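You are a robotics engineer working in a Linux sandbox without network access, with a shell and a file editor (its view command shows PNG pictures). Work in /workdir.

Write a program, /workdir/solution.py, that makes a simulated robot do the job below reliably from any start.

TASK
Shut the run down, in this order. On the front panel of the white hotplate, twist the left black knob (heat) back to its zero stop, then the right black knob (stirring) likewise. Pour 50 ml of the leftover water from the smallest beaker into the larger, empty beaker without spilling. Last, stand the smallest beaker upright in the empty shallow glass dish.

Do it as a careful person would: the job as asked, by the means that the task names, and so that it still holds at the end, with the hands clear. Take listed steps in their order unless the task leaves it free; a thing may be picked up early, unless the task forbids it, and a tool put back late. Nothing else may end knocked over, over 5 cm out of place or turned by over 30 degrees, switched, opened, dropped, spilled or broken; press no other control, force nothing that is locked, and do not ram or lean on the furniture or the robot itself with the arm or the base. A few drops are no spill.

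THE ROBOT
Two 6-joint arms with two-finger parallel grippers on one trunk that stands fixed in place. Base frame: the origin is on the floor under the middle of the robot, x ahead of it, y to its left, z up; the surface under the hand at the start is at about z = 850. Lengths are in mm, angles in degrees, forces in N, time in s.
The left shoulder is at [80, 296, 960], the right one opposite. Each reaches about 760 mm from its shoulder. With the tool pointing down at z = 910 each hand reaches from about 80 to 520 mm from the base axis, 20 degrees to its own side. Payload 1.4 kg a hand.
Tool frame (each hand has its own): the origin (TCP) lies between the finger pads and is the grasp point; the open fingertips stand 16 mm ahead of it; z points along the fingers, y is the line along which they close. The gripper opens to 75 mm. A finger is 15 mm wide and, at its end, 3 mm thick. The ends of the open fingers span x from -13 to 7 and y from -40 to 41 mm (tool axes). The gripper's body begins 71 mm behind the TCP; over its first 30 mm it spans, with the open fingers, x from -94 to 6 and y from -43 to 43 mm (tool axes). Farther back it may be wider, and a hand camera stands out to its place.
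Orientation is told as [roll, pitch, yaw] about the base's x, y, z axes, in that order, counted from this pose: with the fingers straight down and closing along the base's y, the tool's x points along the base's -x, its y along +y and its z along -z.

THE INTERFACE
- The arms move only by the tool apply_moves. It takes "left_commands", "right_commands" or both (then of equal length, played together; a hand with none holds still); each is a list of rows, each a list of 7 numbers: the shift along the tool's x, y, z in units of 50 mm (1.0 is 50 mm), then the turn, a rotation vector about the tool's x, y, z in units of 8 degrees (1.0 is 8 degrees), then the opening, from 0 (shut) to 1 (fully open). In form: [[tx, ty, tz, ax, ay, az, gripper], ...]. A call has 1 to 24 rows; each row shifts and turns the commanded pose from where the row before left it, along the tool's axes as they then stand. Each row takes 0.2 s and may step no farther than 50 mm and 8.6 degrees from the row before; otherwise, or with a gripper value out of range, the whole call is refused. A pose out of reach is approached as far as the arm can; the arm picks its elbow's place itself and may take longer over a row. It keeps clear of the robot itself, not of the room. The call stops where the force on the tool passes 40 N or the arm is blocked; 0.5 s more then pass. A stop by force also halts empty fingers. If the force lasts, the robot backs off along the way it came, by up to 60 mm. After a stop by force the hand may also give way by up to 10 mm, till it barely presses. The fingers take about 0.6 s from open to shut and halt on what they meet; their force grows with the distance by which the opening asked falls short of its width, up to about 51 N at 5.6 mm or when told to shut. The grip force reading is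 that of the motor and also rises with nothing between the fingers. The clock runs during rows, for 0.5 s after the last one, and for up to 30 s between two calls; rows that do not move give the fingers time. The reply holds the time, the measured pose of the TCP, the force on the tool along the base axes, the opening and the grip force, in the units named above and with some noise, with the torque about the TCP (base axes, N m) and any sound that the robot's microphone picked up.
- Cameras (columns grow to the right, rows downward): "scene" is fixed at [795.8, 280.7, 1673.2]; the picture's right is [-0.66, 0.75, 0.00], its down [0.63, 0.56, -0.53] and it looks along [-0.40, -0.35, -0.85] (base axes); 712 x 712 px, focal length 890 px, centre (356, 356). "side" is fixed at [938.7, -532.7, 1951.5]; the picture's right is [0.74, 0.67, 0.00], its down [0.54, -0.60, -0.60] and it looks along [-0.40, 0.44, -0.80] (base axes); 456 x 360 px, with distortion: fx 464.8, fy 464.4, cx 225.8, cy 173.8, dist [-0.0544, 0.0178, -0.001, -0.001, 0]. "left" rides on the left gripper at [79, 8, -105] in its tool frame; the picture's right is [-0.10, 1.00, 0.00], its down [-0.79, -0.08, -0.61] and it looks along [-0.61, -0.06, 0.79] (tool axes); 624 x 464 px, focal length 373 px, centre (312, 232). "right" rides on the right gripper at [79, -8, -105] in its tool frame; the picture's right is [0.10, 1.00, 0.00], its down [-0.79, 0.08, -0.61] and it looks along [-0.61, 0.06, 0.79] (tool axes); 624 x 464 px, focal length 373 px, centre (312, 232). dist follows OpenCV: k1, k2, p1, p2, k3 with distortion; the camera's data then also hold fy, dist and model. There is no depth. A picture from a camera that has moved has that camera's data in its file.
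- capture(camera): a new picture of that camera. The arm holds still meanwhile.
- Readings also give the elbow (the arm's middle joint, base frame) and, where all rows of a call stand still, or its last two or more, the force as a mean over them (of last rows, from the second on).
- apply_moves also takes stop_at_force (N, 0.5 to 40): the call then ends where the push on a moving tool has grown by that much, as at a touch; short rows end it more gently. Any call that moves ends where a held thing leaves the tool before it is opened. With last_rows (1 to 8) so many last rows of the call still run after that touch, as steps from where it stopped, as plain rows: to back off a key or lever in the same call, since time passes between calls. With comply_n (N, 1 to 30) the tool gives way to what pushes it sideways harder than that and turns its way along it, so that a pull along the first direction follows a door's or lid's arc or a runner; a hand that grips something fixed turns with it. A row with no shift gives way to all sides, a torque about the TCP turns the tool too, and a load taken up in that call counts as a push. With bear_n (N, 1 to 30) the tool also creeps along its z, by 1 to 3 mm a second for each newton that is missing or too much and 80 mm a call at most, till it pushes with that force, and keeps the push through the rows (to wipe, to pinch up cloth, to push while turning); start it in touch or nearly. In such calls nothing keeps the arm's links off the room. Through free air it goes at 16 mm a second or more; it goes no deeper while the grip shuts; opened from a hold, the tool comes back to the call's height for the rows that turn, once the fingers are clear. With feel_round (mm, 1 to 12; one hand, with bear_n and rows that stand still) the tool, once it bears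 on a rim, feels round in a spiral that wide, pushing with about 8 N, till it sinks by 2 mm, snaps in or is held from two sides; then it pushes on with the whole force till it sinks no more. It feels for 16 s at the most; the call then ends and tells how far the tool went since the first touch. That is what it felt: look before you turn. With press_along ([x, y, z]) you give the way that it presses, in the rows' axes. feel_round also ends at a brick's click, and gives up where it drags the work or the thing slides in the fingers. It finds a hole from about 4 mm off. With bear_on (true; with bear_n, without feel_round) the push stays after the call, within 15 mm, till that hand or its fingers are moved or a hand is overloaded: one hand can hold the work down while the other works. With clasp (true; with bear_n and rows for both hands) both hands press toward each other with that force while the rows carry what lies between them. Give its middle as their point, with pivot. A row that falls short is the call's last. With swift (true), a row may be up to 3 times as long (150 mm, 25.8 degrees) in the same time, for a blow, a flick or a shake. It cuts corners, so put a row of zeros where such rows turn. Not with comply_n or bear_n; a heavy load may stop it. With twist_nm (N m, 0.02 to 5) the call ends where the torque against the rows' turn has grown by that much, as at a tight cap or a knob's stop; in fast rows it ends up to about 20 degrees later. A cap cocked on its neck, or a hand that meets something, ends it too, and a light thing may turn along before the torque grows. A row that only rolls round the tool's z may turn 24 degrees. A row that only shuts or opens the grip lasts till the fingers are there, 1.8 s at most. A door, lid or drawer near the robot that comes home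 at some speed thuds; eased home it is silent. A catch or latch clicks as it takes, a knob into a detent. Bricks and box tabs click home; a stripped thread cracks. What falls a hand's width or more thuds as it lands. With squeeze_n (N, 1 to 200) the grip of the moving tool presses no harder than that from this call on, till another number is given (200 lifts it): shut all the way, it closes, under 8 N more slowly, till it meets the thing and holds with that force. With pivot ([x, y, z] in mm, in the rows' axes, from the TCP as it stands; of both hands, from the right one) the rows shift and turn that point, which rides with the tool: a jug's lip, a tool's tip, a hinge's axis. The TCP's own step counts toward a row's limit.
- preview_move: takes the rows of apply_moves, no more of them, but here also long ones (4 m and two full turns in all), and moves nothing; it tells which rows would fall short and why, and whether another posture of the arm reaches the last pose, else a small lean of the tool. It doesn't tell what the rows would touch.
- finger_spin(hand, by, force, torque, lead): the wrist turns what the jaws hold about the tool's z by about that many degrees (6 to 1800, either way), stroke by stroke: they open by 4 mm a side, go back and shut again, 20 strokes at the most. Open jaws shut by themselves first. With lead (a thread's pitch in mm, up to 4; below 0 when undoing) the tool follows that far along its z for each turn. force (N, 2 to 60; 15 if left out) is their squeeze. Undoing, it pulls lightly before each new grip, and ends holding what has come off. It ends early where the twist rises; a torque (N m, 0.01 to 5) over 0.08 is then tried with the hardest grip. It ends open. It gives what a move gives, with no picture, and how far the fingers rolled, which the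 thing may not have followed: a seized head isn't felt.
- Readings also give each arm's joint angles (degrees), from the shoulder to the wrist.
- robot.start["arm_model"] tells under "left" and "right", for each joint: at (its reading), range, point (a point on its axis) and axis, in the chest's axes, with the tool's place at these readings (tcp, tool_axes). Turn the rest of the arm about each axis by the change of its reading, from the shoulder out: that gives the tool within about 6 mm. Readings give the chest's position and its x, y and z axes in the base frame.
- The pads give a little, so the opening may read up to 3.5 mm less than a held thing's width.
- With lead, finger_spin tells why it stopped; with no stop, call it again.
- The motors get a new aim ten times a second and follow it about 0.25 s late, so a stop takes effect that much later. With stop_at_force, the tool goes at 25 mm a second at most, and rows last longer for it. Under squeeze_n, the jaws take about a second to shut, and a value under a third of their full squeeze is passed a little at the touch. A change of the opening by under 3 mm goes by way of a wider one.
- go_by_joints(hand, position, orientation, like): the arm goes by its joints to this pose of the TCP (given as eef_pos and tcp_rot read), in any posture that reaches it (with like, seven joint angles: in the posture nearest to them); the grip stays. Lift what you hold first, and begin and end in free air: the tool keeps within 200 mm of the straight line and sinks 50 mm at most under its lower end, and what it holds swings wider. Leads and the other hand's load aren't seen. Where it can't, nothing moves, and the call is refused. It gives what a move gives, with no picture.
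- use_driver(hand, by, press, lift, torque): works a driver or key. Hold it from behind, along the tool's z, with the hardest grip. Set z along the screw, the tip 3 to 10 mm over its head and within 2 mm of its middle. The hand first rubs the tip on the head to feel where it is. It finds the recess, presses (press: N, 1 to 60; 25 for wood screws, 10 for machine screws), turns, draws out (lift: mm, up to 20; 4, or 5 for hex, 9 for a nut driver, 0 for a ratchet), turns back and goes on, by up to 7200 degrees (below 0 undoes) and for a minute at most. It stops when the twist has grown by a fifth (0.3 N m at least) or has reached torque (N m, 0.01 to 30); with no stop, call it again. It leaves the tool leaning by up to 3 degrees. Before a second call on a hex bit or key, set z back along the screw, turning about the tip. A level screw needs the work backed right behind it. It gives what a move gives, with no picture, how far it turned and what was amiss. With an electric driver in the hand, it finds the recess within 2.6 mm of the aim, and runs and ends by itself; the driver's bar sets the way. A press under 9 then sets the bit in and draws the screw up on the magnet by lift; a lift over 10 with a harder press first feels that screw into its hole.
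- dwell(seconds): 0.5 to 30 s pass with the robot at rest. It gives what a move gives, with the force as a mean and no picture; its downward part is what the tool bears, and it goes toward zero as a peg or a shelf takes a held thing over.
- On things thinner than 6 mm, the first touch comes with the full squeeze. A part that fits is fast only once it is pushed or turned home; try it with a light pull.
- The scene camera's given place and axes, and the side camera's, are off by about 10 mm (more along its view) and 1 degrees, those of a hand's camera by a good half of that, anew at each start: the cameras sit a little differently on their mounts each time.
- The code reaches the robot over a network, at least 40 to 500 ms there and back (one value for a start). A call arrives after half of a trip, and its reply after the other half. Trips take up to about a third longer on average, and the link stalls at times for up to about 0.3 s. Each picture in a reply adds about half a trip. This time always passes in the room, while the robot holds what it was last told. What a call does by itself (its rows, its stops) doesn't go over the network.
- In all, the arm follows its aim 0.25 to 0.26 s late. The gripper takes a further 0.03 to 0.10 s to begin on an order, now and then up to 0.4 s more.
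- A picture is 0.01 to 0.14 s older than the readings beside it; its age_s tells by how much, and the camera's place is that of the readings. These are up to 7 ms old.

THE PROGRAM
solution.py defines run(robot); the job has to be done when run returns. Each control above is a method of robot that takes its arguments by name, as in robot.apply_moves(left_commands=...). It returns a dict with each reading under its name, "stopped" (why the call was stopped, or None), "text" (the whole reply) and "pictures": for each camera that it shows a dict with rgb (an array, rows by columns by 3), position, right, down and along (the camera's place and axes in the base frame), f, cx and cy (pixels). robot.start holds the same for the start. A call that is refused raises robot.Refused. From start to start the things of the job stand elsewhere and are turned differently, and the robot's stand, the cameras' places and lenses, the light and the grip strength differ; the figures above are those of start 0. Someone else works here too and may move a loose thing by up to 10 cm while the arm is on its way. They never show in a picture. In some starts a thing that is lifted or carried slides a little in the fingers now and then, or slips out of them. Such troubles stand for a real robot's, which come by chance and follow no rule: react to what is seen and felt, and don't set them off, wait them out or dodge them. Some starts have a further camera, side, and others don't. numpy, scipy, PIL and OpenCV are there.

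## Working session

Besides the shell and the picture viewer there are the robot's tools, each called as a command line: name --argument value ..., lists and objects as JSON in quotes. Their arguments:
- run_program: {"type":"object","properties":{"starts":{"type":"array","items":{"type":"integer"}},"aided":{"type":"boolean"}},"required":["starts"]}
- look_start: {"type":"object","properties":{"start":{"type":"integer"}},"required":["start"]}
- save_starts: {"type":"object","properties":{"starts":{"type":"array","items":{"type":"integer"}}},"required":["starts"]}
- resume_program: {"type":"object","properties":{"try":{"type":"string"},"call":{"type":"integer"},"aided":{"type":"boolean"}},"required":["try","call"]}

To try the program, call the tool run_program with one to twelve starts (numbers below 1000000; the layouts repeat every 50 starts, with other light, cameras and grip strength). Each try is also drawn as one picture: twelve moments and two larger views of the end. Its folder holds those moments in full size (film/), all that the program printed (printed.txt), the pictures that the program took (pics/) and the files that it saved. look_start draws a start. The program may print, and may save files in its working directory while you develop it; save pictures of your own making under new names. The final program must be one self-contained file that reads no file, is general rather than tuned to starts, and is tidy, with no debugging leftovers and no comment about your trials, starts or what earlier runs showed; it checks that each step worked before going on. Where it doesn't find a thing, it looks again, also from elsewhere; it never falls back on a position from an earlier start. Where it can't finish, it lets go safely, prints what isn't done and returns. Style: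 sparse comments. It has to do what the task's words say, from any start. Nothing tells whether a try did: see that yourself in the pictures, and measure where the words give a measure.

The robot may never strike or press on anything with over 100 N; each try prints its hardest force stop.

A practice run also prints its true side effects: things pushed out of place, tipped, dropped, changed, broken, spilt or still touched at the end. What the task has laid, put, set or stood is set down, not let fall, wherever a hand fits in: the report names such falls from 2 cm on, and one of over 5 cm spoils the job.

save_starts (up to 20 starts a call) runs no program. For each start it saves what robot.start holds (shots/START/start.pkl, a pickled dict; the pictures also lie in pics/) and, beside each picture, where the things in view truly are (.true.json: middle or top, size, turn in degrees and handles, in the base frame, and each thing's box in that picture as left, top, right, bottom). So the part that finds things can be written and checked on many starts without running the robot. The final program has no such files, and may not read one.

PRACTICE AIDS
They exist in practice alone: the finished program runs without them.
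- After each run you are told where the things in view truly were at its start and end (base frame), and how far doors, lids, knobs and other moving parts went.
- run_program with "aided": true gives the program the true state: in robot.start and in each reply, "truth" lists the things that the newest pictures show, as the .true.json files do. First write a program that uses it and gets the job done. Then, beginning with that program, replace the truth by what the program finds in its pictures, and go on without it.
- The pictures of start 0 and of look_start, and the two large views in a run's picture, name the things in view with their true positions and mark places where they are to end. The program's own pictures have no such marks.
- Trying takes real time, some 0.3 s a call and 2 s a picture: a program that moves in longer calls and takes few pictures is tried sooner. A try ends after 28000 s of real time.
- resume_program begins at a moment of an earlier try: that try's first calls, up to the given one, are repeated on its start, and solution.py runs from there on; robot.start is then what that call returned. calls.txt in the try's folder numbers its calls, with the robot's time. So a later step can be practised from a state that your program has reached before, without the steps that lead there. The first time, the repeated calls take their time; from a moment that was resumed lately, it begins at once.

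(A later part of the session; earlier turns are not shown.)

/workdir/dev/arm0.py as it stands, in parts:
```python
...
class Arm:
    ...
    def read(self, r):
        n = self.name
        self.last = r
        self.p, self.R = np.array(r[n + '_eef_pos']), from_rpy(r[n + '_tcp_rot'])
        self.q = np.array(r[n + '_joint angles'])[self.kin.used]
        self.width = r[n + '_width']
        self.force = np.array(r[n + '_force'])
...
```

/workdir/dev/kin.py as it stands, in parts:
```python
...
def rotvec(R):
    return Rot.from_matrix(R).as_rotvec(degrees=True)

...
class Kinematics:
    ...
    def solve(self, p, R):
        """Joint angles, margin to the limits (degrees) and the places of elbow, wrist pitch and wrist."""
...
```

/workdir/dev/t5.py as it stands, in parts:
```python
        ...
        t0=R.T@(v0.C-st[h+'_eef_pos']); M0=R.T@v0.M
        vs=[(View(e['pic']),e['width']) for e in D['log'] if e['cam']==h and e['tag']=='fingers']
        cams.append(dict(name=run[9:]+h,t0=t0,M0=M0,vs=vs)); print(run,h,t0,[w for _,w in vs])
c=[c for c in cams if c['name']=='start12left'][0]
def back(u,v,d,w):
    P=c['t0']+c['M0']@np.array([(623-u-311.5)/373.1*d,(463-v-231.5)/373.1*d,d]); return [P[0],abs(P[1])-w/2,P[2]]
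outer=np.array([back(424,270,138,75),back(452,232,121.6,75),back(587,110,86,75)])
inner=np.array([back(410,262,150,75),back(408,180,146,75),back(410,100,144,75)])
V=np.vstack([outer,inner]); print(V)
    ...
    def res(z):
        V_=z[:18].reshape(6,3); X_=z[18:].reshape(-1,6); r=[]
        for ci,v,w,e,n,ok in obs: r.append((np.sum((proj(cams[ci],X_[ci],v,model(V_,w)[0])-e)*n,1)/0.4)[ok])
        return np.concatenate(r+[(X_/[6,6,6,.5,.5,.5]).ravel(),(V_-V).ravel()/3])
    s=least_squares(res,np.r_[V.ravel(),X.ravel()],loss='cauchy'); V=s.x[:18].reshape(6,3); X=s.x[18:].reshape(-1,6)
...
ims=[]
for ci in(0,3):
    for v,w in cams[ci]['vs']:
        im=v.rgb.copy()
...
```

```bash
cd /workdir; cat > dev/t8.py <<'E'
import sys,pickle,glob,json
exec(open('dev/kin.py').read())
np.set_printoptions(precision=2,suppress=True,linewidth=190)
for run in sorted(glob.glob('runs/006*'))+['runs/005_start0']:
    D=pickle.load(open(f'{run}/log.pkl','rb'))
    for h in('left','right'):
        K=Kinematics(D['start']['arm_model'][h],np.array(D['start']['chest position'])) if 'arm_model' in D['start'] else K
        E=[e for e in D['log'] if e['cam']==h]
        rows=[]
        for a,b in zip(E,E[1:]):
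            if np.allclose(a['cp'],b['cp']): continue
            s=0.85; R=a['cR']@Rot.from_rotvec(rotvec(a['cR'].T@b['cR'])*s,degrees=True).as_matrix()
            qc=K.solve(b['cp'],b['cR'])[0]; qp=K.solve(a['cp']+(b['cp']-a['cp'])*s,R)[0]
            rows.append(np.r_[qc-qp,b['q']-qc])
        if not rows: continue
        rows=np.array(rows)
        o=[]
        for j in range(6):
            p=rows[rows[:,j]>0.3,6+j]; m=rows[rows[:,j]<-0.3,6+j]
            o.append('%5.2f±%.2f/%5.2f±%.2f'%(p.mean() if len(p) else 0,p.std() if len(p) else 0,m.mean() if len(m) else 0,m.std() if len(m) else 0))
        print(run[9:],h[0],' | '.join(o))
        if '005' in run or ('t4' in run and h=='right'): print(rows)
E
python3 dev/t8.py; python3 - <<'E'
import pickle,cv2,numpy as np
ims=[]
for s,(x,y) in ((15,(200,170)),(12,(300,120)),(16,(300,200))):
    d=pickle.load(open(f'/workdir/shots/{s}/start.pkl','rb')); im=d['pictures']['scene']['rgb'][y-40:y+220,x:x+260]
    p=d['pictures']['scene']; c=d['pictures']['left']['position']; X=c-p['position']; print(s,(X@p['along'])/p['f']/(600/260), (p['f']*(X@p['right'])/(X@p['along'])+356-x)*600/260,(p['f']*(X@p['down'])/(X@p['along'])+356-y+40)*600/260)
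    ims.append((255*(cv2.resize(im,(600,600),interpolation=cv2.INTER_CUBIC)/255.)**.6).astype(np.uint8))
cv2.imwrite('/workdir/dev/v.png',np.hstack(ims)[:,:,::-1])
E
```

```text
start12 l -0.06±0.11/ 0.18±0.12 | -0.49±0.41/ 0.37±0.48 | -0.05±0.56/ 0.50±0.78 | -0.17±0.56/ 0.55±0.36 | -0.20±0.32/ 0.49±0.17 | -0.15±0.25/ 0.35±0.14
start12 r -0.19±0.14/ 0.11±0.23 | -0.50±0.33/ 0.55±0.42 | -0.41±0.42/ 0.29±0.63 | -0.10±0.34/ 0.63±0.31 | -0.19±0.34/ 0.37±0.14 | -0.48±0.14/ 0.22±0.14
start17 l  0.01±0.11/ 0.36±0.12 | -0.53±0.29/ 0.67±0.43 | -0.81±0.26/ 0.29±0.55 | -0.27±0.30/ 0.64±0.21 | -0.18±0.26/ 0.48±0.19 | -0.36±0.10/ 0.26±0.17
start17 r -0.20±0.15/ 0.20±0.19 | -0.48±0.23/ 0.38±0.23 | -0.52±0.48/ 0.48±0.45 | -0.21±0.35/ 0.76±0.22 | -0.33±0.28/ 0.24±0.24 | -0.30±0.27/ 0.26±0.16
start33 l -0.13±0.11/ 0.30±0.16 | -0.45±0.22/ 0.94±0.32 | -0.64±0.41/ 0.42±0.57 | -0.47±0.35/ 0.29±0.41 | -0.13±0.31/ 0.60±0.10 | -0.22±0.16/ 0.40±0.13
start33 r -0.12±0.24/ 0.51±0.22 | -0.73±0.24/ 0.35±0.27 |  0.05±0.29/ 0.60±0.42 | -0.46±0.34/ 0.04±0.25 | -0.11±0.27/ 0.50±0.22 | -0.36±0.16/ 0.38±0.18
start4 l -0.19±0.11/ 0.14±0.13 | -0.58±0.44/ 0.40±0.35 | -0.21±0.30/ 0.35±0.63 | -0.42±0.38/ 0.26±0.25 | -0.35±0.38/ 0.12±0.11 | -0.20±0.14/ 0.32±0.13
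start4 r -0.08±0.09/ 0.31±0.10 | -0.68±0.21/ 0.43±0.34 | -0.27±0.31/ 0.72±0.37 | -0.44±0.25/ 0.35±0.27 | -0.16±0.27/ 0.54±0.24 | -0.09±0.18/ 0.40±0.20
[[  4.49  -0.79   4.39 -12.39   1.19  -1.8    0.02  -0.24   0.21   0.23   0.42   0.11]
 [ -1.73   5.89  -9.36   8.52  -2.45  10.05   0.23  -0.71   0.58  -0.16   0.65  -0.17]
 [  0.66  -1.58   2.71  -2.21   1.54  -4.46  -0.12   0.6   -0.12   0.23  -0.26   0.29]
 [ -0.04   5.39  -9.37   6.01  -1.41   1.03   0.03  -0.59   0.61  -0.47   0.56  -0.35]
 [ -0.26  -3.91   5.98  -1.98  -3.96 -18.45  -0.01   0.73  -0.67   0.53   0.05   0.44]
 [ -1.84   5.08  -9.22   7.21   0.41  12.52   0.27  -1.16   1.42  -0.84  -0.17  -0.23]
 [  2.93  -1.22   3.17  -3.68   5.63   9.06  -0.25   0.68  -0.42   0.72  -0.56  -0.01]
 [  1.22   2.4   -5.41   9.    -4.19 -19.36   0.03  -0.62   0.6   -0.48   0.77   0.25]
 [ -2.38   0.19   1.63  -1.4   -0.72  -0.93   0.15   0.43  -0.02   0.35   0.52   0.24]
 [  2.63   8.55 -17.32  12.22   0.53  -0.11  -0.12  -0.42   0.17  -0.21  -0.24   0.36]
 [ -3.03   1.13  -2.38   2.34   1.52  14.72   0.34  -0.83   1.12  -0.68  -0.11  -0.15]
 [ -0.55  -3.19   6.59  -4.57  -0.19  -4.41   0.39   0.73  -0.75   0.58   0.17   0.68]
 [  2.1    1.5   -3.38   2.7   -0.74  -5.66  -0.12  -0.6    0.83  -0.6    0.41   0.5 ]
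 [ -2.28  -1.64   4.27  -3.66  -0.35  11.55   0.33   0.36  -0.26   0.43   0.45   0.11]
 [  1.93   4.13  -8.35   8.29   2.96   1.49  -0.03  -0.54   0.41  -0.09  -0.23   0.17]
 [ -8.71  -3.23   3.17  -1.56  -4.55  -8.92   0.48   0.16  -0.14  -0.23   0.89   0.68]]
start0 r -0.22±0.11/ 0.23±0.08 |  0.30±0.20/ 1.46±0.45 | -0.89±0.24/ 0.11±0.17 |  0.67±0.61/ 1.73±0.37 | -0.53±0.21/ 1.03±0.10 | -0.33±0.13/ 0.43±0.25
[[ 0.   -0.43 -0.59  1.02  0.    0.   -0.15  1.91  0.07  1.22  0.   -0.07]
 [-3.74  1.09 -4.23  3.98 -2.77 -2.65  0.23  0.51  0.36  0.97  1.13  0.  ]
 [ 1.21 -0.09  0.59 -0.75  3.4  -1.99 -0.09  1.81 -0.84  1.89 -0.07  0.32]
 [ 0.5   0.07  0.49 -0.71  1.36 -0.82 -0.22  1.49 -0.52  1.56 -0.44  0.33]
 [ 0.25  0.07  0.27 -0.43  0.67 -0.43 -0.21  1.13 -0.92  2.07 -0.57  0.42]
 [ 0.24  0.1   0.28 -0.49  0.66 -0.45 -0.27  0.67 -0.79  1.96 -0.54  0.74]
 [ 0.23  0.13  0.29 -0.55  0.65 -0.48 -0.18  0.71 -0.8   2.33 -0.64  0.74]
 [ 0.22  0.16  0.28 -0.6   0.63 -0.52 -0.22  0.74 -0.68  1.96 -0.62  0.67]
 [ 0.21  0.18  0.26 -0.64  0.61 -0.56 -0.28  0.54 -0.62  1.5  -0.58  0.67]
 [ 0.2   0.12  0.16 -0.53  0.59 -0.62 -0.26  0.47 -0.6   1.35 -0.79  0.21]
 [ 0.18  0.15  0.17 -0.63  0.56 -0.69 -0.33  0.36 -0.51  0.94 -0.8   0.17]
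 [-3.83  0.9  -1.06  0.44 -9.83  5.24  0.33  0.21  0.06  1.27  0.93 -0.2 ]
 [ 3.89  0.74 -1.    0.19  3.    2.48 -0.35  0.56 -0.15  1.39 -0.3  -0.47]
 [ 0.    1.64  1.92 -3.56  0.    0.   -0.35  0.16 -1.    1.94 -0.3  -0.37]
 [ 0.    0.22  0.19 -0.41  0.    0.   -0.25 -0.02 -1.13  1.55 -0.2  -0.37]
 [ 0.01 -3.12  2.76  0.36  0.01  0.01 -0.3   1.02 -1.19 -0.03 -0.13 -0.3 ]
 [-2.31 -0.07  0.15 -0.02 -0.02 -0.06  0.14  1.12 -0.7  -0.22  0.6   0.13]
 [-0.07  1.82 -1.89  0.36 -0.05 -0.04  0.06  0.06  0.23 -0.09  0.39  0.07]]
15 0.4951738292674415 110.62195798456462 278.7785398805742
12 0.4602458674982108 105.11150867044914 260.48063118906146
16 0.5412509642995732 70.6426980925743 228.55721796586676
```

View /workdir/dev/v.png

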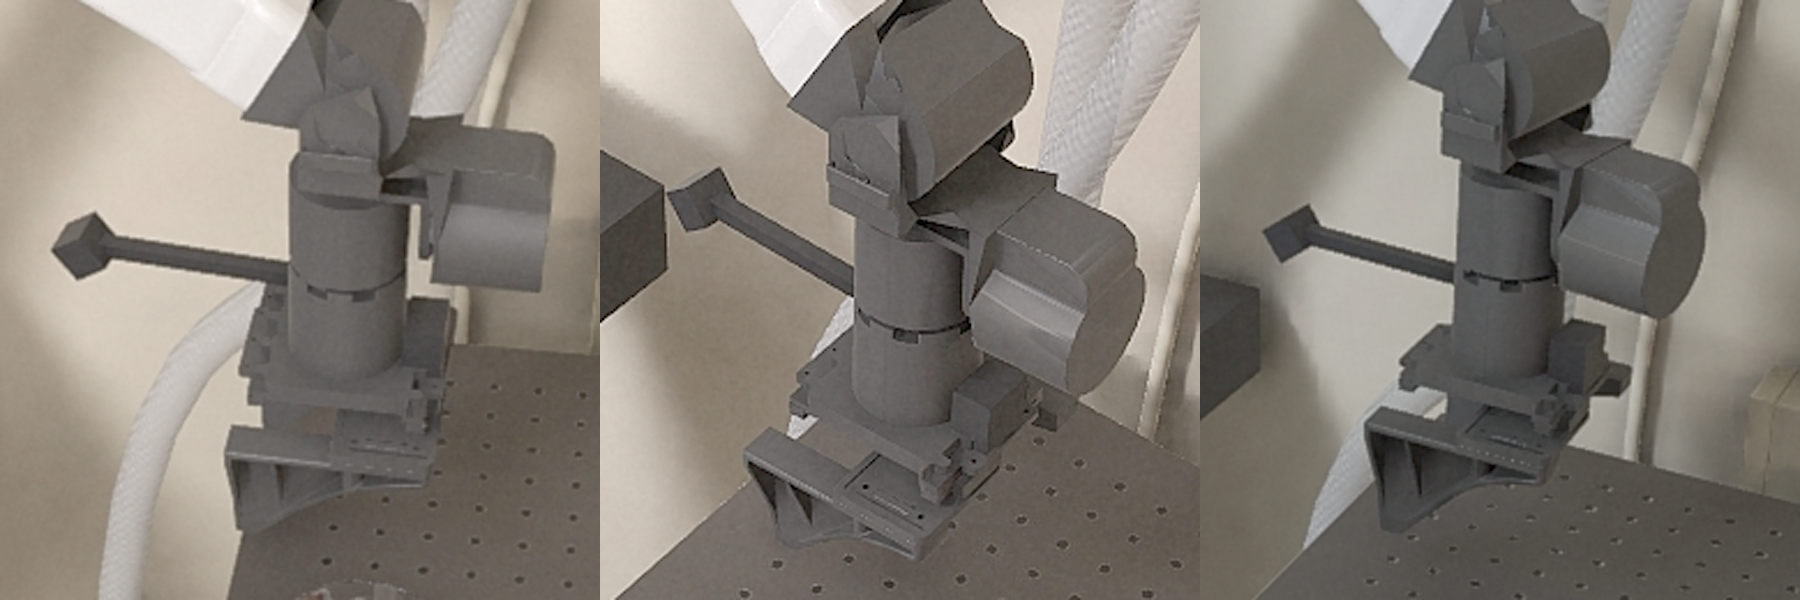

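```bash
cd /workdir; mkdir -p src; python3 - <<'E'
s=open('dev/t5.py').read()
s=s.replace("and e['tag']=='fingers']","and e['tag']=='fingers' and e['width']>10]")
s=s.replace("ims=[]\nfor ci in(0,3)","sys.exit()\nims=[]\nfor ci in(0,3)")
s=s.replace("outer=np.array([back(424,270,138,75),back(452,232,121.6,75),back(587,110,86,75)])","outer=np.array([[5.8,2.8,14],[5.9,7.6,-13],[6.2,25.6,-56.5]])")
s=s.replace("inner=np.array([back(410,262,150,75),back(408,180,146,75),back(410,100,144,75)])","inner=np.array([[-3,0.2,16],[-17,0,1],[-41.7,1.8,-26]])")
s=s.replace("(X_/[6,6,6,.5,.5,.5]).ravel()","(X_/[20,20,20,.5,.5,.5]).ravel(),(X_[:,:3]-ARM).mean(0)/0.05")
s=s.replace("SEG=[","ARM=np.array([[-1,-.7,-5],[2.3,3.1,.5],[8.4,4.3,.5],[1.2,3.2,-2.4],[-1.9,1.7,2.9],[.5,.5,.4],[6.3,-5.1,-9.6],[3.5,-3.2,-5.3]])\nfor c in cams:\n    sg=1 if 'left' in c['name'] else -1\n    c['t0']=np.array([79.3,7.7*sg,-105.2])\nfor sg in('left','right'): print(Rot.from_matrix([c['M0'] for c in cams if sg in c['name']]).mean().as_matrix().T.round(4).tolist())\nSEG=[")
open('dev/t5b.py','w').write(s)
E
python3 dev/t5b.py | tail -24
```

```text
 [-17.    0.    1. ]
 [-41.7   1.8 -26. ]]
[[-0.0974, 0.9952, -0.0004], [-0.7865, -0.0772, -0.6127], [-0.6098, -0.0593, 0.7903]]
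[[0.0975, 0.9952, -0.0005], [-0.7865, 0.0767, -0.6128], [-0.6098, 0.0602, 0.7902]]
0 0.15325961505820807
1 0.1822291143634902
2 0.20441771310784512
3 0.20979814774003147
4 0.20628691805739116
5 0.2080329215182644
[[  5.8   2.7  14.3]
 [  5.9   7.5 -13.2]
 [  6.3  25.7 -57.2]
 [ -2.7   0.1  16.4]
 [-17.6   0.1   0.4]
 [-41.7   1.7 -26.8]]
start12left [-1.8  0.7 -3.8] [-0.37, -0.14, 0.17]
start12right [2.7 2.1 0.9] [0.16, 0.39, 0.03]
start17left [ 7.6  4.9 -0.7] [0.02, -0.29, 0.06]
start17right [ 2.   2.5 -3. ] [-0.32, 0.23, -0.15]
start33left [-1.7  2.9  3. ] [-0.31, 0.18, -0.21]
start33right [ 0.9 -1.1  0.4] [-0.17, 0.04, -0.27]
start4left [ 5.4 -4.7 -9.3] [0.74, -0.07, -0.24]
start4right [ 4.3 -4.9 -5.5] [-0.19, -0.25, -0.56]
```

```bash
cd /workdir; ls; ls dev src runs; cat dev/kin.py; cat dev/vis0.py
```

```text
dev
pics
runs
shots
solution.py
src
start0
dev:
arm0.py
c.png
cal.pkl
crop.py
e2.py
e3.py
e4.py
kin.py
ml.py
mont.py
mont0.png
mont12.png
mont24.png
mont36.png
t1.py
t2.py
t3.py
t4.py
t5.py
t5b.py
t6.py
t7.py
t8.py
tab.py
v.png
vis0.py
z.py

runs:
003_start0
004_start0
005_start0
006_start12
006_start17
006_start33
006_start4

src:
import numpy as np
from scipy.spatial.transform import Rotation as Rot

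UP = np.array([0., 0., 1.])
DOWN_POSE = np.diag([-1., 1., -1.])

def unit(v):
    v = np.asarray(v, float)
    return v / np.linalg.norm(v, axis=-1, keepdims=True)

def turn(axis, deg):
    return Rot.from_rotvec(unit(axis) * np.radians(deg)).as_matrix()

def rotvec(R):
    return Rot.from_matrix(R).as_rotvec(degrees=True)

def from_rpy(rpy):
    return Rot.from_euler('xyz', rpy, degrees=True).as_matrix() @ DOWN_POSE

def to_rpy(R):
    return Rot.from_matrix(R @ DOWN_POSE).as_euler('xyz', degrees=True)

def aim(heading, dip, roll=0.):
    return turn(UP, heading) @ turn([0, 1, 0], dip - 90) @ DOWN_POSE @ turn(UP, roll)

def wrap(a):
    return (a + 180) % 360 - 180

class Kinematics:
    def __init__(self, model, chest):
        used = [i for i, a in enumerate(model['axis']) if np.any(a)]
        self.used = used
        self.at = np.array(model['at'])[used]
        self.range = np.array(model['range'])[used]
        self.axis = unit(np.array(model['axis'])[used])
        self.point = np.array(model['point'])[used] + chest
        self.tcp = np.array(model['tcp']) + chest
        self.R = Rot.from_matrix(np.array(model['tool_axes']).T).as_matrix()
        P, A = self.point, self.axis
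        s = np.linalg.lstsq(np.c_[A[4], -A[5]], P[5] - P[4], rcond=None)[0]
        wrist = P[5] + s[1] * A[5]
        self.wrist = self.R.T @ (wrist - self.tcp)
        out = np.cross(A[1], UP)
        chain = np.array([P[1], P[2], P[3], wrist]) - P[0] * [1, 1, 0]
        flat = np.c_[chain @ out, chain[:, 2]]
        self.shoulder = flat[0]
        self.link = np.linalg.norm(np.diff(flat, axis=0), axis=1)
        self.sign = np.ones(6)
        self.zero = np.zeros(6)
        self.sign[0] = np.sign(A[0, 2])
        self.sign[4] = np.sign(A[4] @ self.R[:, 0])
        self.sign[5] = np.sign(A[5] @ self.R[:, 2])
        self.zero = self.at - self.solve(self.tcp, self.R)[0]

    def forward(self, q):
        R, t = np.eye(3), np.zeros(3)
        for a, p, d in zip(self.axis, self.point, np.asarray(q) - self.at):
            S = turn(a, d)
            R, t = R @ S, R @ (p - S @ p) + t
        return R @ self.tcp + t, R @ self.R

    def solve(self, p, R):
        """Joint angles, margin to the limits (degrees) and the places of elbow, wrist pitch and wrist."""
        p, R = np.asarray(p, float), np.asarray(R)
        w = p + R @ self.wrist
        rel = (w - self.point[0]) * [1, 1, 0]
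        out = unit(rel)
        side = np.cross(UP, out)
        z = R[..., 2]
        lean = np.sum(z * side, -1)
        d = unit(z - lean[..., None] * side)
        v = w - self.link[2] * d
        origin = self.point[0] * [1, 1, 0] + out * self.shoulder[0] + UP * self.shoulder[1]
        r, h = np.sum((v - origin) * out, -1), (v - origin)[..., 2]
        a, b = self.link[:2]
        span = np.hypot(r, h)
        bend = np.arccos(np.clip((span ** 2 - a * a - b * b) / (2 * a * b), -1, 1))
        upper = np.arctan2(r, h) - np.arctan2(b * np.sin(bend), a + b * np.cos(bend))
        hand = np.arctan2(np.sum(d * out, -1), d[..., 2]) % (2 * np.pi)
        x0 = np.cross(side, d)
        roll = np.arctan2(np.sum(np.cross(x0, R[..., 0]) * z, -1), np.sum(x0 * R[..., 0], -1))
        q = np.degrees(np.stack([np.arctan2(out[..., 1], out[..., 0]), upper, bend, hand - upper - bend,
                                 -np.arcsin(np.clip(lean, -1, 1)), roll], -1)) * self.sign + self.zero
        margin = np.minimum(q - self.range[:, 0], self.range[:, 1] - q).min(-1)
        margin = np.minimum(margin, (a + b - span) * 1.0)
        elbow = origin + a * (np.sin(upper)[..., None] * out + np.cos(upper)[..., None] * UP)
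        return q, margin, (origin, elbow, v, w)
import cv2
from scipy import ndimage
from scipy.optimize import least_squares

TABLE = 850.
PITCH = 25.

class View:
    def __init__(self, pic):
        self.rgb = pic['rgb']
        self.gray = cv2.cvtColor(self.rgb, cv2.COLOR_RGB2GRAY).astype(np.float32)
        self.C = np.array(pic['position'], float)
        self.M = Rot.from_matrix(np.array([pic['right'], pic['down'], pic['along']], float).T).as_matrix()
        self.f = np.array([pic['f'], pic.get('fy', pic['f'])])
        self.c = np.array([pic['cx'], pic['cy']]) - 0.5
        self.k = np.array(pic.get('dist', [0, 0]), float)[:2]
        self.free = np.ones(self.gray.shape, bool)

    def project(self, P, C=None, M=None):
        X = (np.asarray(P, float) - (self.C if C is None else C)) @ (self.M if M is None else M)
        n = X[..., :2] / np.maximum(X[..., 2:], 1e-3)
        if self.k.any():
            r2 = np.minimum(np.sum(n * n, -1, keepdims=True), 1)
            n = n * (1 + self.k[0] * r2 + self.k[1] * r2 * r2)
        return n * self.f + self.c

    def ray(self, uv):
        n = (np.asarray(uv, float) - self.c) / self.f
        if self.k.any():
            r2 = np.sum(n * n, -1, keepdims=True)
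            n = n / (1 + self.k[0] * r2 + self.k[1] * r2 * r2)
        return np.concatenate([n, np.ones_like(n[..., :1])], -1) @ self.M.T

    def on_plane(self, uv, z=TABLE):
        d = self.ray(uv)
        return self.C + d * ((z - self.C[2]) / np.minimum(d[..., 2:], -1e-4))

def sample(img, uv, fill=0.):
    uv = np.clip(uv, -1e4, 1e4).astype(np.float32)
    flat = uv.reshape(-1, 2)
    n = len(flat)
    pad = np.zeros((-(-n // 4096) * 4096, 2), np.float32)
    pad[:n] = flat
    out = cv2.remap(img, pad.reshape(-1, 4096, 2), None, cv2.INTER_LINEAR, borderValue=(fill,) * 4)
    return out.reshape((-1,) + img.shape[2:])[:n].reshape(uv.shape[:-1] + img.shape[2:])

def find_holes(view, reach):
    """Pixels of the dark round holes in the table top."""
    foot = view.C[:2]
    xs = np.arange(max(foot[0] - reach, 150), min(foot[0] + reach, 950), 1.)
    ys = np.arange(max(foot[1] - reach, -650), min(foot[1] + reach, 500), 1.)
    P = np.stack(np.broadcast_arrays(xs[:, None], ys[None], TABLE), -1)
    uv = view.project(P)
    log = np.log(view.gray + 8)
    ok = sample(view.free.astype(np.float32), uv) > 0.99
    top = sample(log, uv)
    ok = cv2.erode(ok.astype(np.uint8), np.ones((9, 9), np.uint8)) > 0
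    smooth = cv2.GaussianBlur(top, (0, 0), 1.3)
    ring = cv2.morphologyEx(smooth, cv2.MORPH_CLOSE, cv2.getStructuringElement(cv2.MORPH_ELLIPSE, (13, 13)))
    dog = cv2.GaussianBlur(top, (0, 0), 4.5) - cv2.GaussianBlur(top, (0, 0), 1.8)
    peak = ok & (dog == cv2.dilate(dog, np.ones((15, 15), np.uint8))) & (ring - smooth > 0.1) & (dog > 0.03)
    i, j = np.nonzero(peak)
    inner = (i > 0) & (j > 0) & (i < len(xs) - 1) & (j < len(ys) - 1)
    i, j = i[inner], j[inner]
    sub = lambda a, b, c: 0.5 * (a - c) / np.minimum(a - 2 * b + c, -1e-9)
    x = xs[i] + sub(dog[i - 1, j], dog[i, j], dog[i + 1, j])
    y = ys[j] + sub(dog[i, j - 1], dog[i, j], dog[i, j + 1])
    return view.project(np.c_[x, y, np.full(len(x), TABLE)])

def fit_grid(view, holes, tilt_sd=4., z_sd=12., noise=0.8):
    """Camera pose (C, M) that puts the holes on a square lattice through the origin; xy is known modulo the pitch."""
    rays = (view.ray(holes) @ view.M)
    prior = np.diag([1 / np.radians(tilt_sd) ** 2] * 3 + [1e-4, 1e-4, 1 / z_sd ** 2])
    start = view.on_plane(holes)[:, :2]
    if len(start) < 8:
        return None
    gaps = np.linalg.norm(start[:, None] - start, axis=-1)
    crowd = ((gaps > 0.8 * PITCH) & (gaps < 1.2 * PITCH)).sum(1) - 2 * ((gaps < 0.7 * PITCH).sum(1) - 1)
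    near = np.linalg.norm(start - view.C[:2], axis=1)
    best = None
    for seed in np.argsort(-np.minimum(crowd, 4) + near / 150)[:6]:
        x = np.zeros(6)
        x[3:5] = np.round(start[seed] / PITCH) * PITCH - start[seed]
        x0 = x.copy()
        used = np.arange(len(start)) == seed
        for it in range(14):
            M = Rot.from_rotvec(x[:3]).as_matrix() @ view.M
            C = view.C + x[3:]
            d = rays @ M.T
            t = (TABLE - C[2]) / np.minimum(d[:, 2], -0.02)
            v = d * t[:, None]
            xy = C[:2] + v[:, :2]
            res = np.round(xy / PITCH) * PITCH - xy
            drop = np.zeros((len(d), 2, 3))
            drop[:, 0, 0] = drop[:, 1, 1] = 1
            drop[:, :, 2] = -v[:, :2] / v[:, 2:]
            J = np.concatenate([drop @ np.cross(np.eye(3)[None], v[:, None]).transpose(0, 2, 1), drop], 2)
            px = np.linalg.norm(v, axis=1) / view.f[0] * noise
            along = unit(v[:, :2])
            stretch = (np.linalg.norm(v, axis=1) / v[:, 2]) ** 2 - 1
            N = (0.3 ** 2 + px ** 2)[:, None, None] * (np.eye(2) + stretch[:, None, None] * along[:, :, None] * along[:, None])
            W = np.linalg.inv(N)
            H = prior + np.einsum('nij,nik,nkl->jl', J[used], W[used], J[used])
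            cov = np.linalg.inv(H)
            step = cov @ (np.einsum('nij,nik,nk->j', J[used], W[used], res[used]) - prior @ (x - x0))
            x += step
            res = res - J @ step
            S = J @ cov @ J.transpose(0, 2, 1) + N
            chi = np.einsum('ni,nij,nj->n', res, np.linalg.inv(S), res)
            spread = np.sqrt(S[:, 0, 0] + S[:, 1, 1])
            used = (chi < 7) & (spread < max(4.5, np.sort(spread)[4] * (it < 2)))
        score = np.sum(used * (7 - chi) / 7)
        if best is None or score > best[0]:
            best = (score, view.C + x[3:], Rot.from_rotvec(x[:3]).as_matrix() @ view.M, used, cov, chi)
    return best
```

```bash
cd /workdir; cat dev/arm0.py; cat dev/e4.py; cat dev/t4.py; cat dev/t5b.py
```

```text
import pickle, time
VERB = True
class Arm:
    def __init__(self, robot, name):
        self.robot, self.name = robot, name
        s = robot.start
        self.kin = Kinematics(s['arm_model'][name], np.array(s['chest position']))
        self.grip = 1.
        self.read(s)
        self.cp, self.cR = self.p.copy(), self.R.copy()
    def read(self, r):
        n = self.name
        self.last = r
        self.p, self.R = np.array(r[n + '_eef_pos']), from_rpy(r[n + '_tcp_rot'])
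        self.q = np.array(r[n + '_joint angles'])[self.kin.used]
        self.width = r[n + '_width']
        self.force = np.array(r[n + '_force'])
    def follow(self, poses, **kw):
        rows = []
        p, R = self.cp, self.cR
        for p1, R1 in poses:
            if self.kin.solve(p1, R1)[1] < 0.5: print('LIMIT', p1, self.kin.solve(p1, R1)[:2])
            rows.append(list(R.T @ (p1 - p) / 50) + list(rotvec(R.T @ R1) / 8) + [self.grip])
            p, R = p1, R1
        for i in range(0, len(rows), 24):
            r = self.robot.apply_moves(**{self.name + '_commands': rows[i:i + 24]}, **kw)
            self.read(r)
            if r['stopped'] or 'out of reach' in r['text']:
                print('STOP', r['stopped'], [l for l in r['text'].split('\n') if 'reach' in l])
                self.cp, self.cR = self.p.copy(), self.R.copy()
                return r
        self.cp, self.cR = p, R
        np.set_printoptions(precision=1, suppress=True, linewidth=200)
        if VERB: print(self.name, 't', r['clock'], 'cmd', p, to_rpy(R), 'err', self.p - p, rotvec(self.R @ R.T), 'q', self.q, 'F', self.force, 'w', self.width, r[self.name+'_grip_force'])
        return r
    def line(self, p1, R1=None, step=30, ang=6, **kw):
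        p1 = np.array(p1, float)
        R1 = self.cR if R1 is None else R1
        rv = rotvec(self.cR.T @ R1)
        n = int(max(1, np.ceil(np.linalg.norm(p1 - self.cp) / step), np.ceil(np.linalg.norm(rv) / ang)))
        return self.follow([(self.cp + (p1 - self.cp) * s, self.cR @ Rot.from_rotvec(rv * s, degrees=True).as_matrix()) for s in np.arange(1, n + 1) / n], **kw)
    def hold(self, grip, n=4, **kw):
        self.grip = grip
        return self.follow([(self.cp, self.cR)] * n, **kw)
LOG = []
def snap(robot, arm, cam=None, tag=''):
    r = robot.capture(camera=cam or arm.name)
    pic = r['pictures'][cam or arm.name]
    LOG.append(dict(tag=tag, cam=cam or arm.name, hand=arm.name, pic=pic, p=arm.p, R=arm.R, q=arm.q, width=arm.width, truth=r.get('truth'), cp=arm.cp, cR=arm.cR))
    return pic
def save(robot):
    pickle.dump(dict(start=robot.start, log=LOG), open('log.pkl', 'wb'))
def truth(robot, r=None):
    return {t['name']: t for t in (r or robot.start)['truth']}

VERB = False
def run(robot):
    L, Rt = Arm(robot, 'left'), Arm(robot, 'right')
    rng = np.random.default_rng(int(L.p[0] * 10))
    home = {}
    for a in (L, Rt):
        a.line(a.cp * [1, 1, 0] + [0, 0, 990]); snap(robot, a, tag='up')
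    home = {'left': (np.array([330, 210, 1060.]), aim(-18, 55)), 'right': (np.array([330, -300, 1060.]), aim(0, 55))}
    for a in (L, Rt): a.line(*home[a.name])
    for a in (L, Rt):
        sg = 1 if a.name == 'left' else -1
        a.line([430, 60 * sg, 1060], aim(-33 * sg if sg < 0 else -33, 30))
        for g in (0., 0.4, 1.):
            a.hold(g); snap(robot, a, tag='fingers')
        n = 0
        while n < 14:
            p = np.array([rng.uniform(370, 520), sg * rng.uniform(-80, 130), rng.uniform(1000, 1080)])
            h = np.degrees(np.arctan2(p[1] - 300 * sg, p[0] - 60))
            R = aim(h + rng.uniform(-35, 35), rng.uniform(35, 80), rng.uniform(-70, 70))
            view = R @ [-0.61, 0, 0.79]
            if view[2] > -0.15: continue
            rv = rotvec(a.cR.T @ R)
            ok = True
            for s in np.linspace(0.1, 1, 10):
                pp, RR = a.cp + (p - a.cp) * s, a.cR @ Rot.from_rotvec(rv * s, degrees=True).as_matrix()
                q, m, pts = a.kin.solve(pp, RR)
                cam = pp + RR @ [79, 0, -105]
                if m < 3 or cam[2] < 990 or pts[3][1] * sg > 200 or pts[3][1] * sg < -100 or cam[1] * sg > 220 or cam[1] * sg < -130: ok = False
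            if not ok: continue
            a.line(p, R); snap(robot, a, tag='cal'); n += 1
        a.line([420, 120 * sg, 1060], aim(-25 * sg, 55))
        a.line(*home[a.name]); snap(robot, a, tag='home')
    snap(robot, a, 'scene')
    save(robot)
import sys,pickle,time,glob
exec(open('dev/kin.py').read()); exec(open('dev/vis0.py').read())
np.set_printoptions(precision=2,suppress=True,linewidth=190)
out=pickle.load(open('dev/cal.pkl','rb'))
def chain(K,q):
    R,t=np.eye(3),np.zeros(3); ax=[];pt=[]
    for a,p,d in zip(K.axis,K.point,q-K.at):
        ax.append(R@a); pt.append(R@p+t)
        S=turn(a,d); R,t=R@S,R@(p-S@p)+t
    return np.array(ax),np.array(pt),R@K.tcp+t,R@K.R
def torques(K,q):
    ax,pt,p,R=chain(K,q)
    w=p+R@K.wrist
    masses=[((pt[1]+pt[2])/2,1.2,1),((pt[2]+pt[3])/2,1.0,2),((pt[3]+w)/2,0.45,3),(p+R@[-44,0,-140],0.4,4),(p+R@[-44,0,-80],0.6,5)]
    tau=np.zeros(6)
    for c,m,j in masses:
        for i in range(j+1): tau[i]+=ax[i]@np.cross(c-pt[i],[0,0,-9.81*m])/1000
    return tau
for mode in ('offs','offs+sag'):
  print(mode)
  for k,d in out.items():
    K=Kinematics(d['model'],np.array(d['chest']))
    obs=[o for o in d['obs'] if o['n']>40]
    t0=np.mean([o['R'].T@(o['C0']-o['p']) for o in obs],0); M0=Rot.from_matrix([o['R'].T@o['M0'] for o in obs]).mean().as_matrix()
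    ref=((obs[1]['C']-obs[1]['C0'])[:2]+12.5)%25-12.5
    for o in obs:
        R=o['M0']@M0.T; p=o['C0']-R@t0
        o['qq']=K.solve(p,R)[0]; o['tau']=torques(K,o['qq'])
        dd=(o['C']-o['C0'])[:2]; o['Cu']=o['C0']+np.r_[ref+(dd-ref+12.5)%25-12.5,(o['C']-o['C0'])[2]]
    def res(x,raw=False):
        r=[]
        for o in obs:
            q=o['qq']+x[:6]+(x[14:20]*o['tau'] if mode!='offs' else 0)
            p,R=K.forward(q)
            C=p+R@(t0+x[6:9])+[x[12],x[13],0]; M=R@Rot.from_rotvec(x[9:12],degrees=True).as_matrix()@M0
            e=o['Cu']-C; e[:2]=(e[:2]+12.5)%25-12.5 if wrapit else e[:2]
            r.append(np.r_[e,rotvec(o['M']@M.T)])
        r=np.array(r)
        if raw: return r
        return np.r_[(r/[.7,.7,.7,.15,.15,.15]).ravel(),x[:6]/2,x[6:9]/8,x[9:12]/0.6,x[12:14]/50,x[14:20]/1]
    wrapit=False; s=least_squares(res,np.zeros(20),loss='soft_l1'); wrapit=True; s=least_squares(res,s.x)
    x=s.x
    print(k[0][5:],k[1],'dq',x[:6],'t',x[6:9].round(1),'r',x[9:12],'org',(x[12:14]%25).round(1),'sag',x[15:20],'rms',np.sqrt((res(x,True)**2).mean(0)))
print(t0,M0.T, np.array([o['tau'] for o in obs]).mean(0), np.array([o['tau'] for o in obs]).std(0))
import sys,pickle,time,glob
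exec(open('dev/kin.py').read()); exec(open('dev/vis0.py').read())
np.set_printoptions(precision=1,suppress=True,linewidth=190)
cams=[]
for run in sorted(glob.glob('runs/006*')):
    D=pickle.load(open(f'{run}/log.pkl','rb'))
    for h in('left','right'):
        st=D['start']; v0=View(st['pictures'][h]); R=from_rpy(st[h+'_tcp_rot'])
        t0=R.T@(v0.C-st[h+'_eef_pos']); M0=R.T@v0.M
        vs=[(View(e['pic']),e['width']) for e in D['log'] if e['cam']==h and e['tag']=='fingers' and e['width']>10]
        cams.append(dict(name=run[9:]+h,t0=t0,M0=M0,vs=vs)); print(run,h,t0,[w for _,w in vs])
c=[c for c in cams if c['name']=='start12left'][0]
def back(u,v,d,w):
    P=c['t0']+c['M0']@np.array([(623-u-311.5)/373.1*d,(463-v-231.5)/373.1*d,d]); return [P[0],abs(P[1])-w/2,P[2]]
outer=np.array([[5.8,2.8,14],[5.9,7.6,-13],[6.2,25.6,-56.5]])
inner=np.array([[-3,0.2,16],[-17,0,1],[-41.7,1.8,-26]])
V=np.vstack([outer,inner]); print(V)
ARM=np.array([[-1,-.7,-5],[2.3,3.1,.5],[8.4,4.3,.5],[1.2,3.2,-2.4],[-1.9,1.7,2.9],[.5,.5,.4],[6.3,-5.1,-9.6],[3.5,-3.2,-5.3]])
for c in cams:
    sg=1 if 'left' in c['name'] else -1
    c['t0']=np.array([79.3,7.7*sg,-105.2])
for sg in('left','right'): print(Rot.from_matrix([c['M0'] for c in cams if sg in c['name']]).mean().as_matrix().T.round(4).tolist())
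SEG=[(0,1,1),(1,2,1),(3,4,-1),(4,5,-1)]
def model(V,w):
    P=[];T=[];S=[]
    for sg in(1,-1):
        for a,b,side in SEG:
            if side<0 and w<10: continue
            s=np.linspace(0.08,0.92,12)[:,None]
            Q=V[a]*(1-s)+V[b]*s; Q=Q*[1,sg,1]+[0,sg*w/2,0]
            P.append(Q);T.append(np.tile((V[b]-V[a])*[1,sg,1],(12,1)));S+= [side*sg]*12
    return np.vstack(P),unit(np.vstack(T)),np.array(S)
def proj(c,x,v,P): return v.project(P,c['t0']+x[:3],Rot.from_rotvec(x[3:],degrees=True).as_matrix()@c['M0'])
X=np.zeros((len(cams),6))
for ci,c in enumerate(cams):
    best=(-1e9,None)
    G=np.stack(np.meshgrid(np.arange(-12,13,1.),np.arange(-12,13,1.),np.arange(-30,31,2.)),-1).reshape(-1,3)@c['M0'].T
    sc=0
    for v,w in c['vs']:
        P,T,S=model(V,w); gx=cv2.Sobel(cv2.GaussianBlur(np.log(v.gray+15),(0,0),2),cv2.CV_32F,1,0)
        sc=sc+(np.clip(sample(gx,v.project(P[None]-G[:,None],c['t0'],c['M0']))*S,-.5,.5)).sum(1)
    X[ci,:3]=G[np.argmax(sc)]
for it,rad in enumerate((10,6,4,3,2,2)):
    obs=[]
    for ci,c in enumerate(cams):
        for v,w in c['vs']:
            P,T,S=model(V,w); uv=proj(c,X[ci],v,P); t=unit(proj(c,X[ci],v,P+T)-uv); n=np.c_[t[:,1],-t[:,0]]; n*=np.sign(n[:,:1])*S[:,None]
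            o=np.arange(-rad,rad+.01,0.25); g=cv2.GaussianBlur(v.gray,(0,0),0.8)
            pr=sample(g,uv[:,None]+n[:,None]*(o[:,None]+.5))-sample(g,uv[:,None]+n[:,None]*(o[:,None]-.5))
            k=pr.argmax(1); ok=(pr.max(1)>8)&(k>0)&(k<len(o)-1)
            obs.append((ci,v,w,uv+n*o[k][:,None],n,ok))
    def res(z):
        V_=z[:18].reshape(6,3); X_=z[18:].reshape(-1,6); r=[]
        for ci,v,w,e,n,ok in obs: r.append((np.sum((proj(cams[ci],X_[ci],v,model(V_,w)[0])-e)*n,1)/0.4)[ok])
        return np.concatenate(r+[(X_/[20,20,20,.5,.5,.5]).ravel(),(X_[:,:3]-ARM).mean(0)/0.05,(V_-V).ravel()/3])
    s=least_squares(res,np.r_[V.ravel(),X.ravel()],loss='cauchy'); V=s.x[:18].reshape(6,3); X=s.x[18:].reshape(-1,6)
    print(it,np.median(np.abs(s.fun))*.4)
print(V)
for c,x in zip(cams,X): print(c['name'],x[:3],x[3:].round(2).tolist())
sys.exit()
ims=[]
for ci in(0,3):
    for v,w in cams[ci]['vs']:
        im=v.rgb.copy()
        for u in proj(cams[ci],X[ci],v,model(V,w)[0]): cv2.circle(im,tuple(np.round(u).astype(int)),1,(0,255,0),-1)
        ims.append(im[::-1,::-1][:330])
cv2.imwrite('dev/v.png',np.vstack([np.hstack(ims[:3]),np.hstack(ims[3:6])])[:,:,::-1])
```

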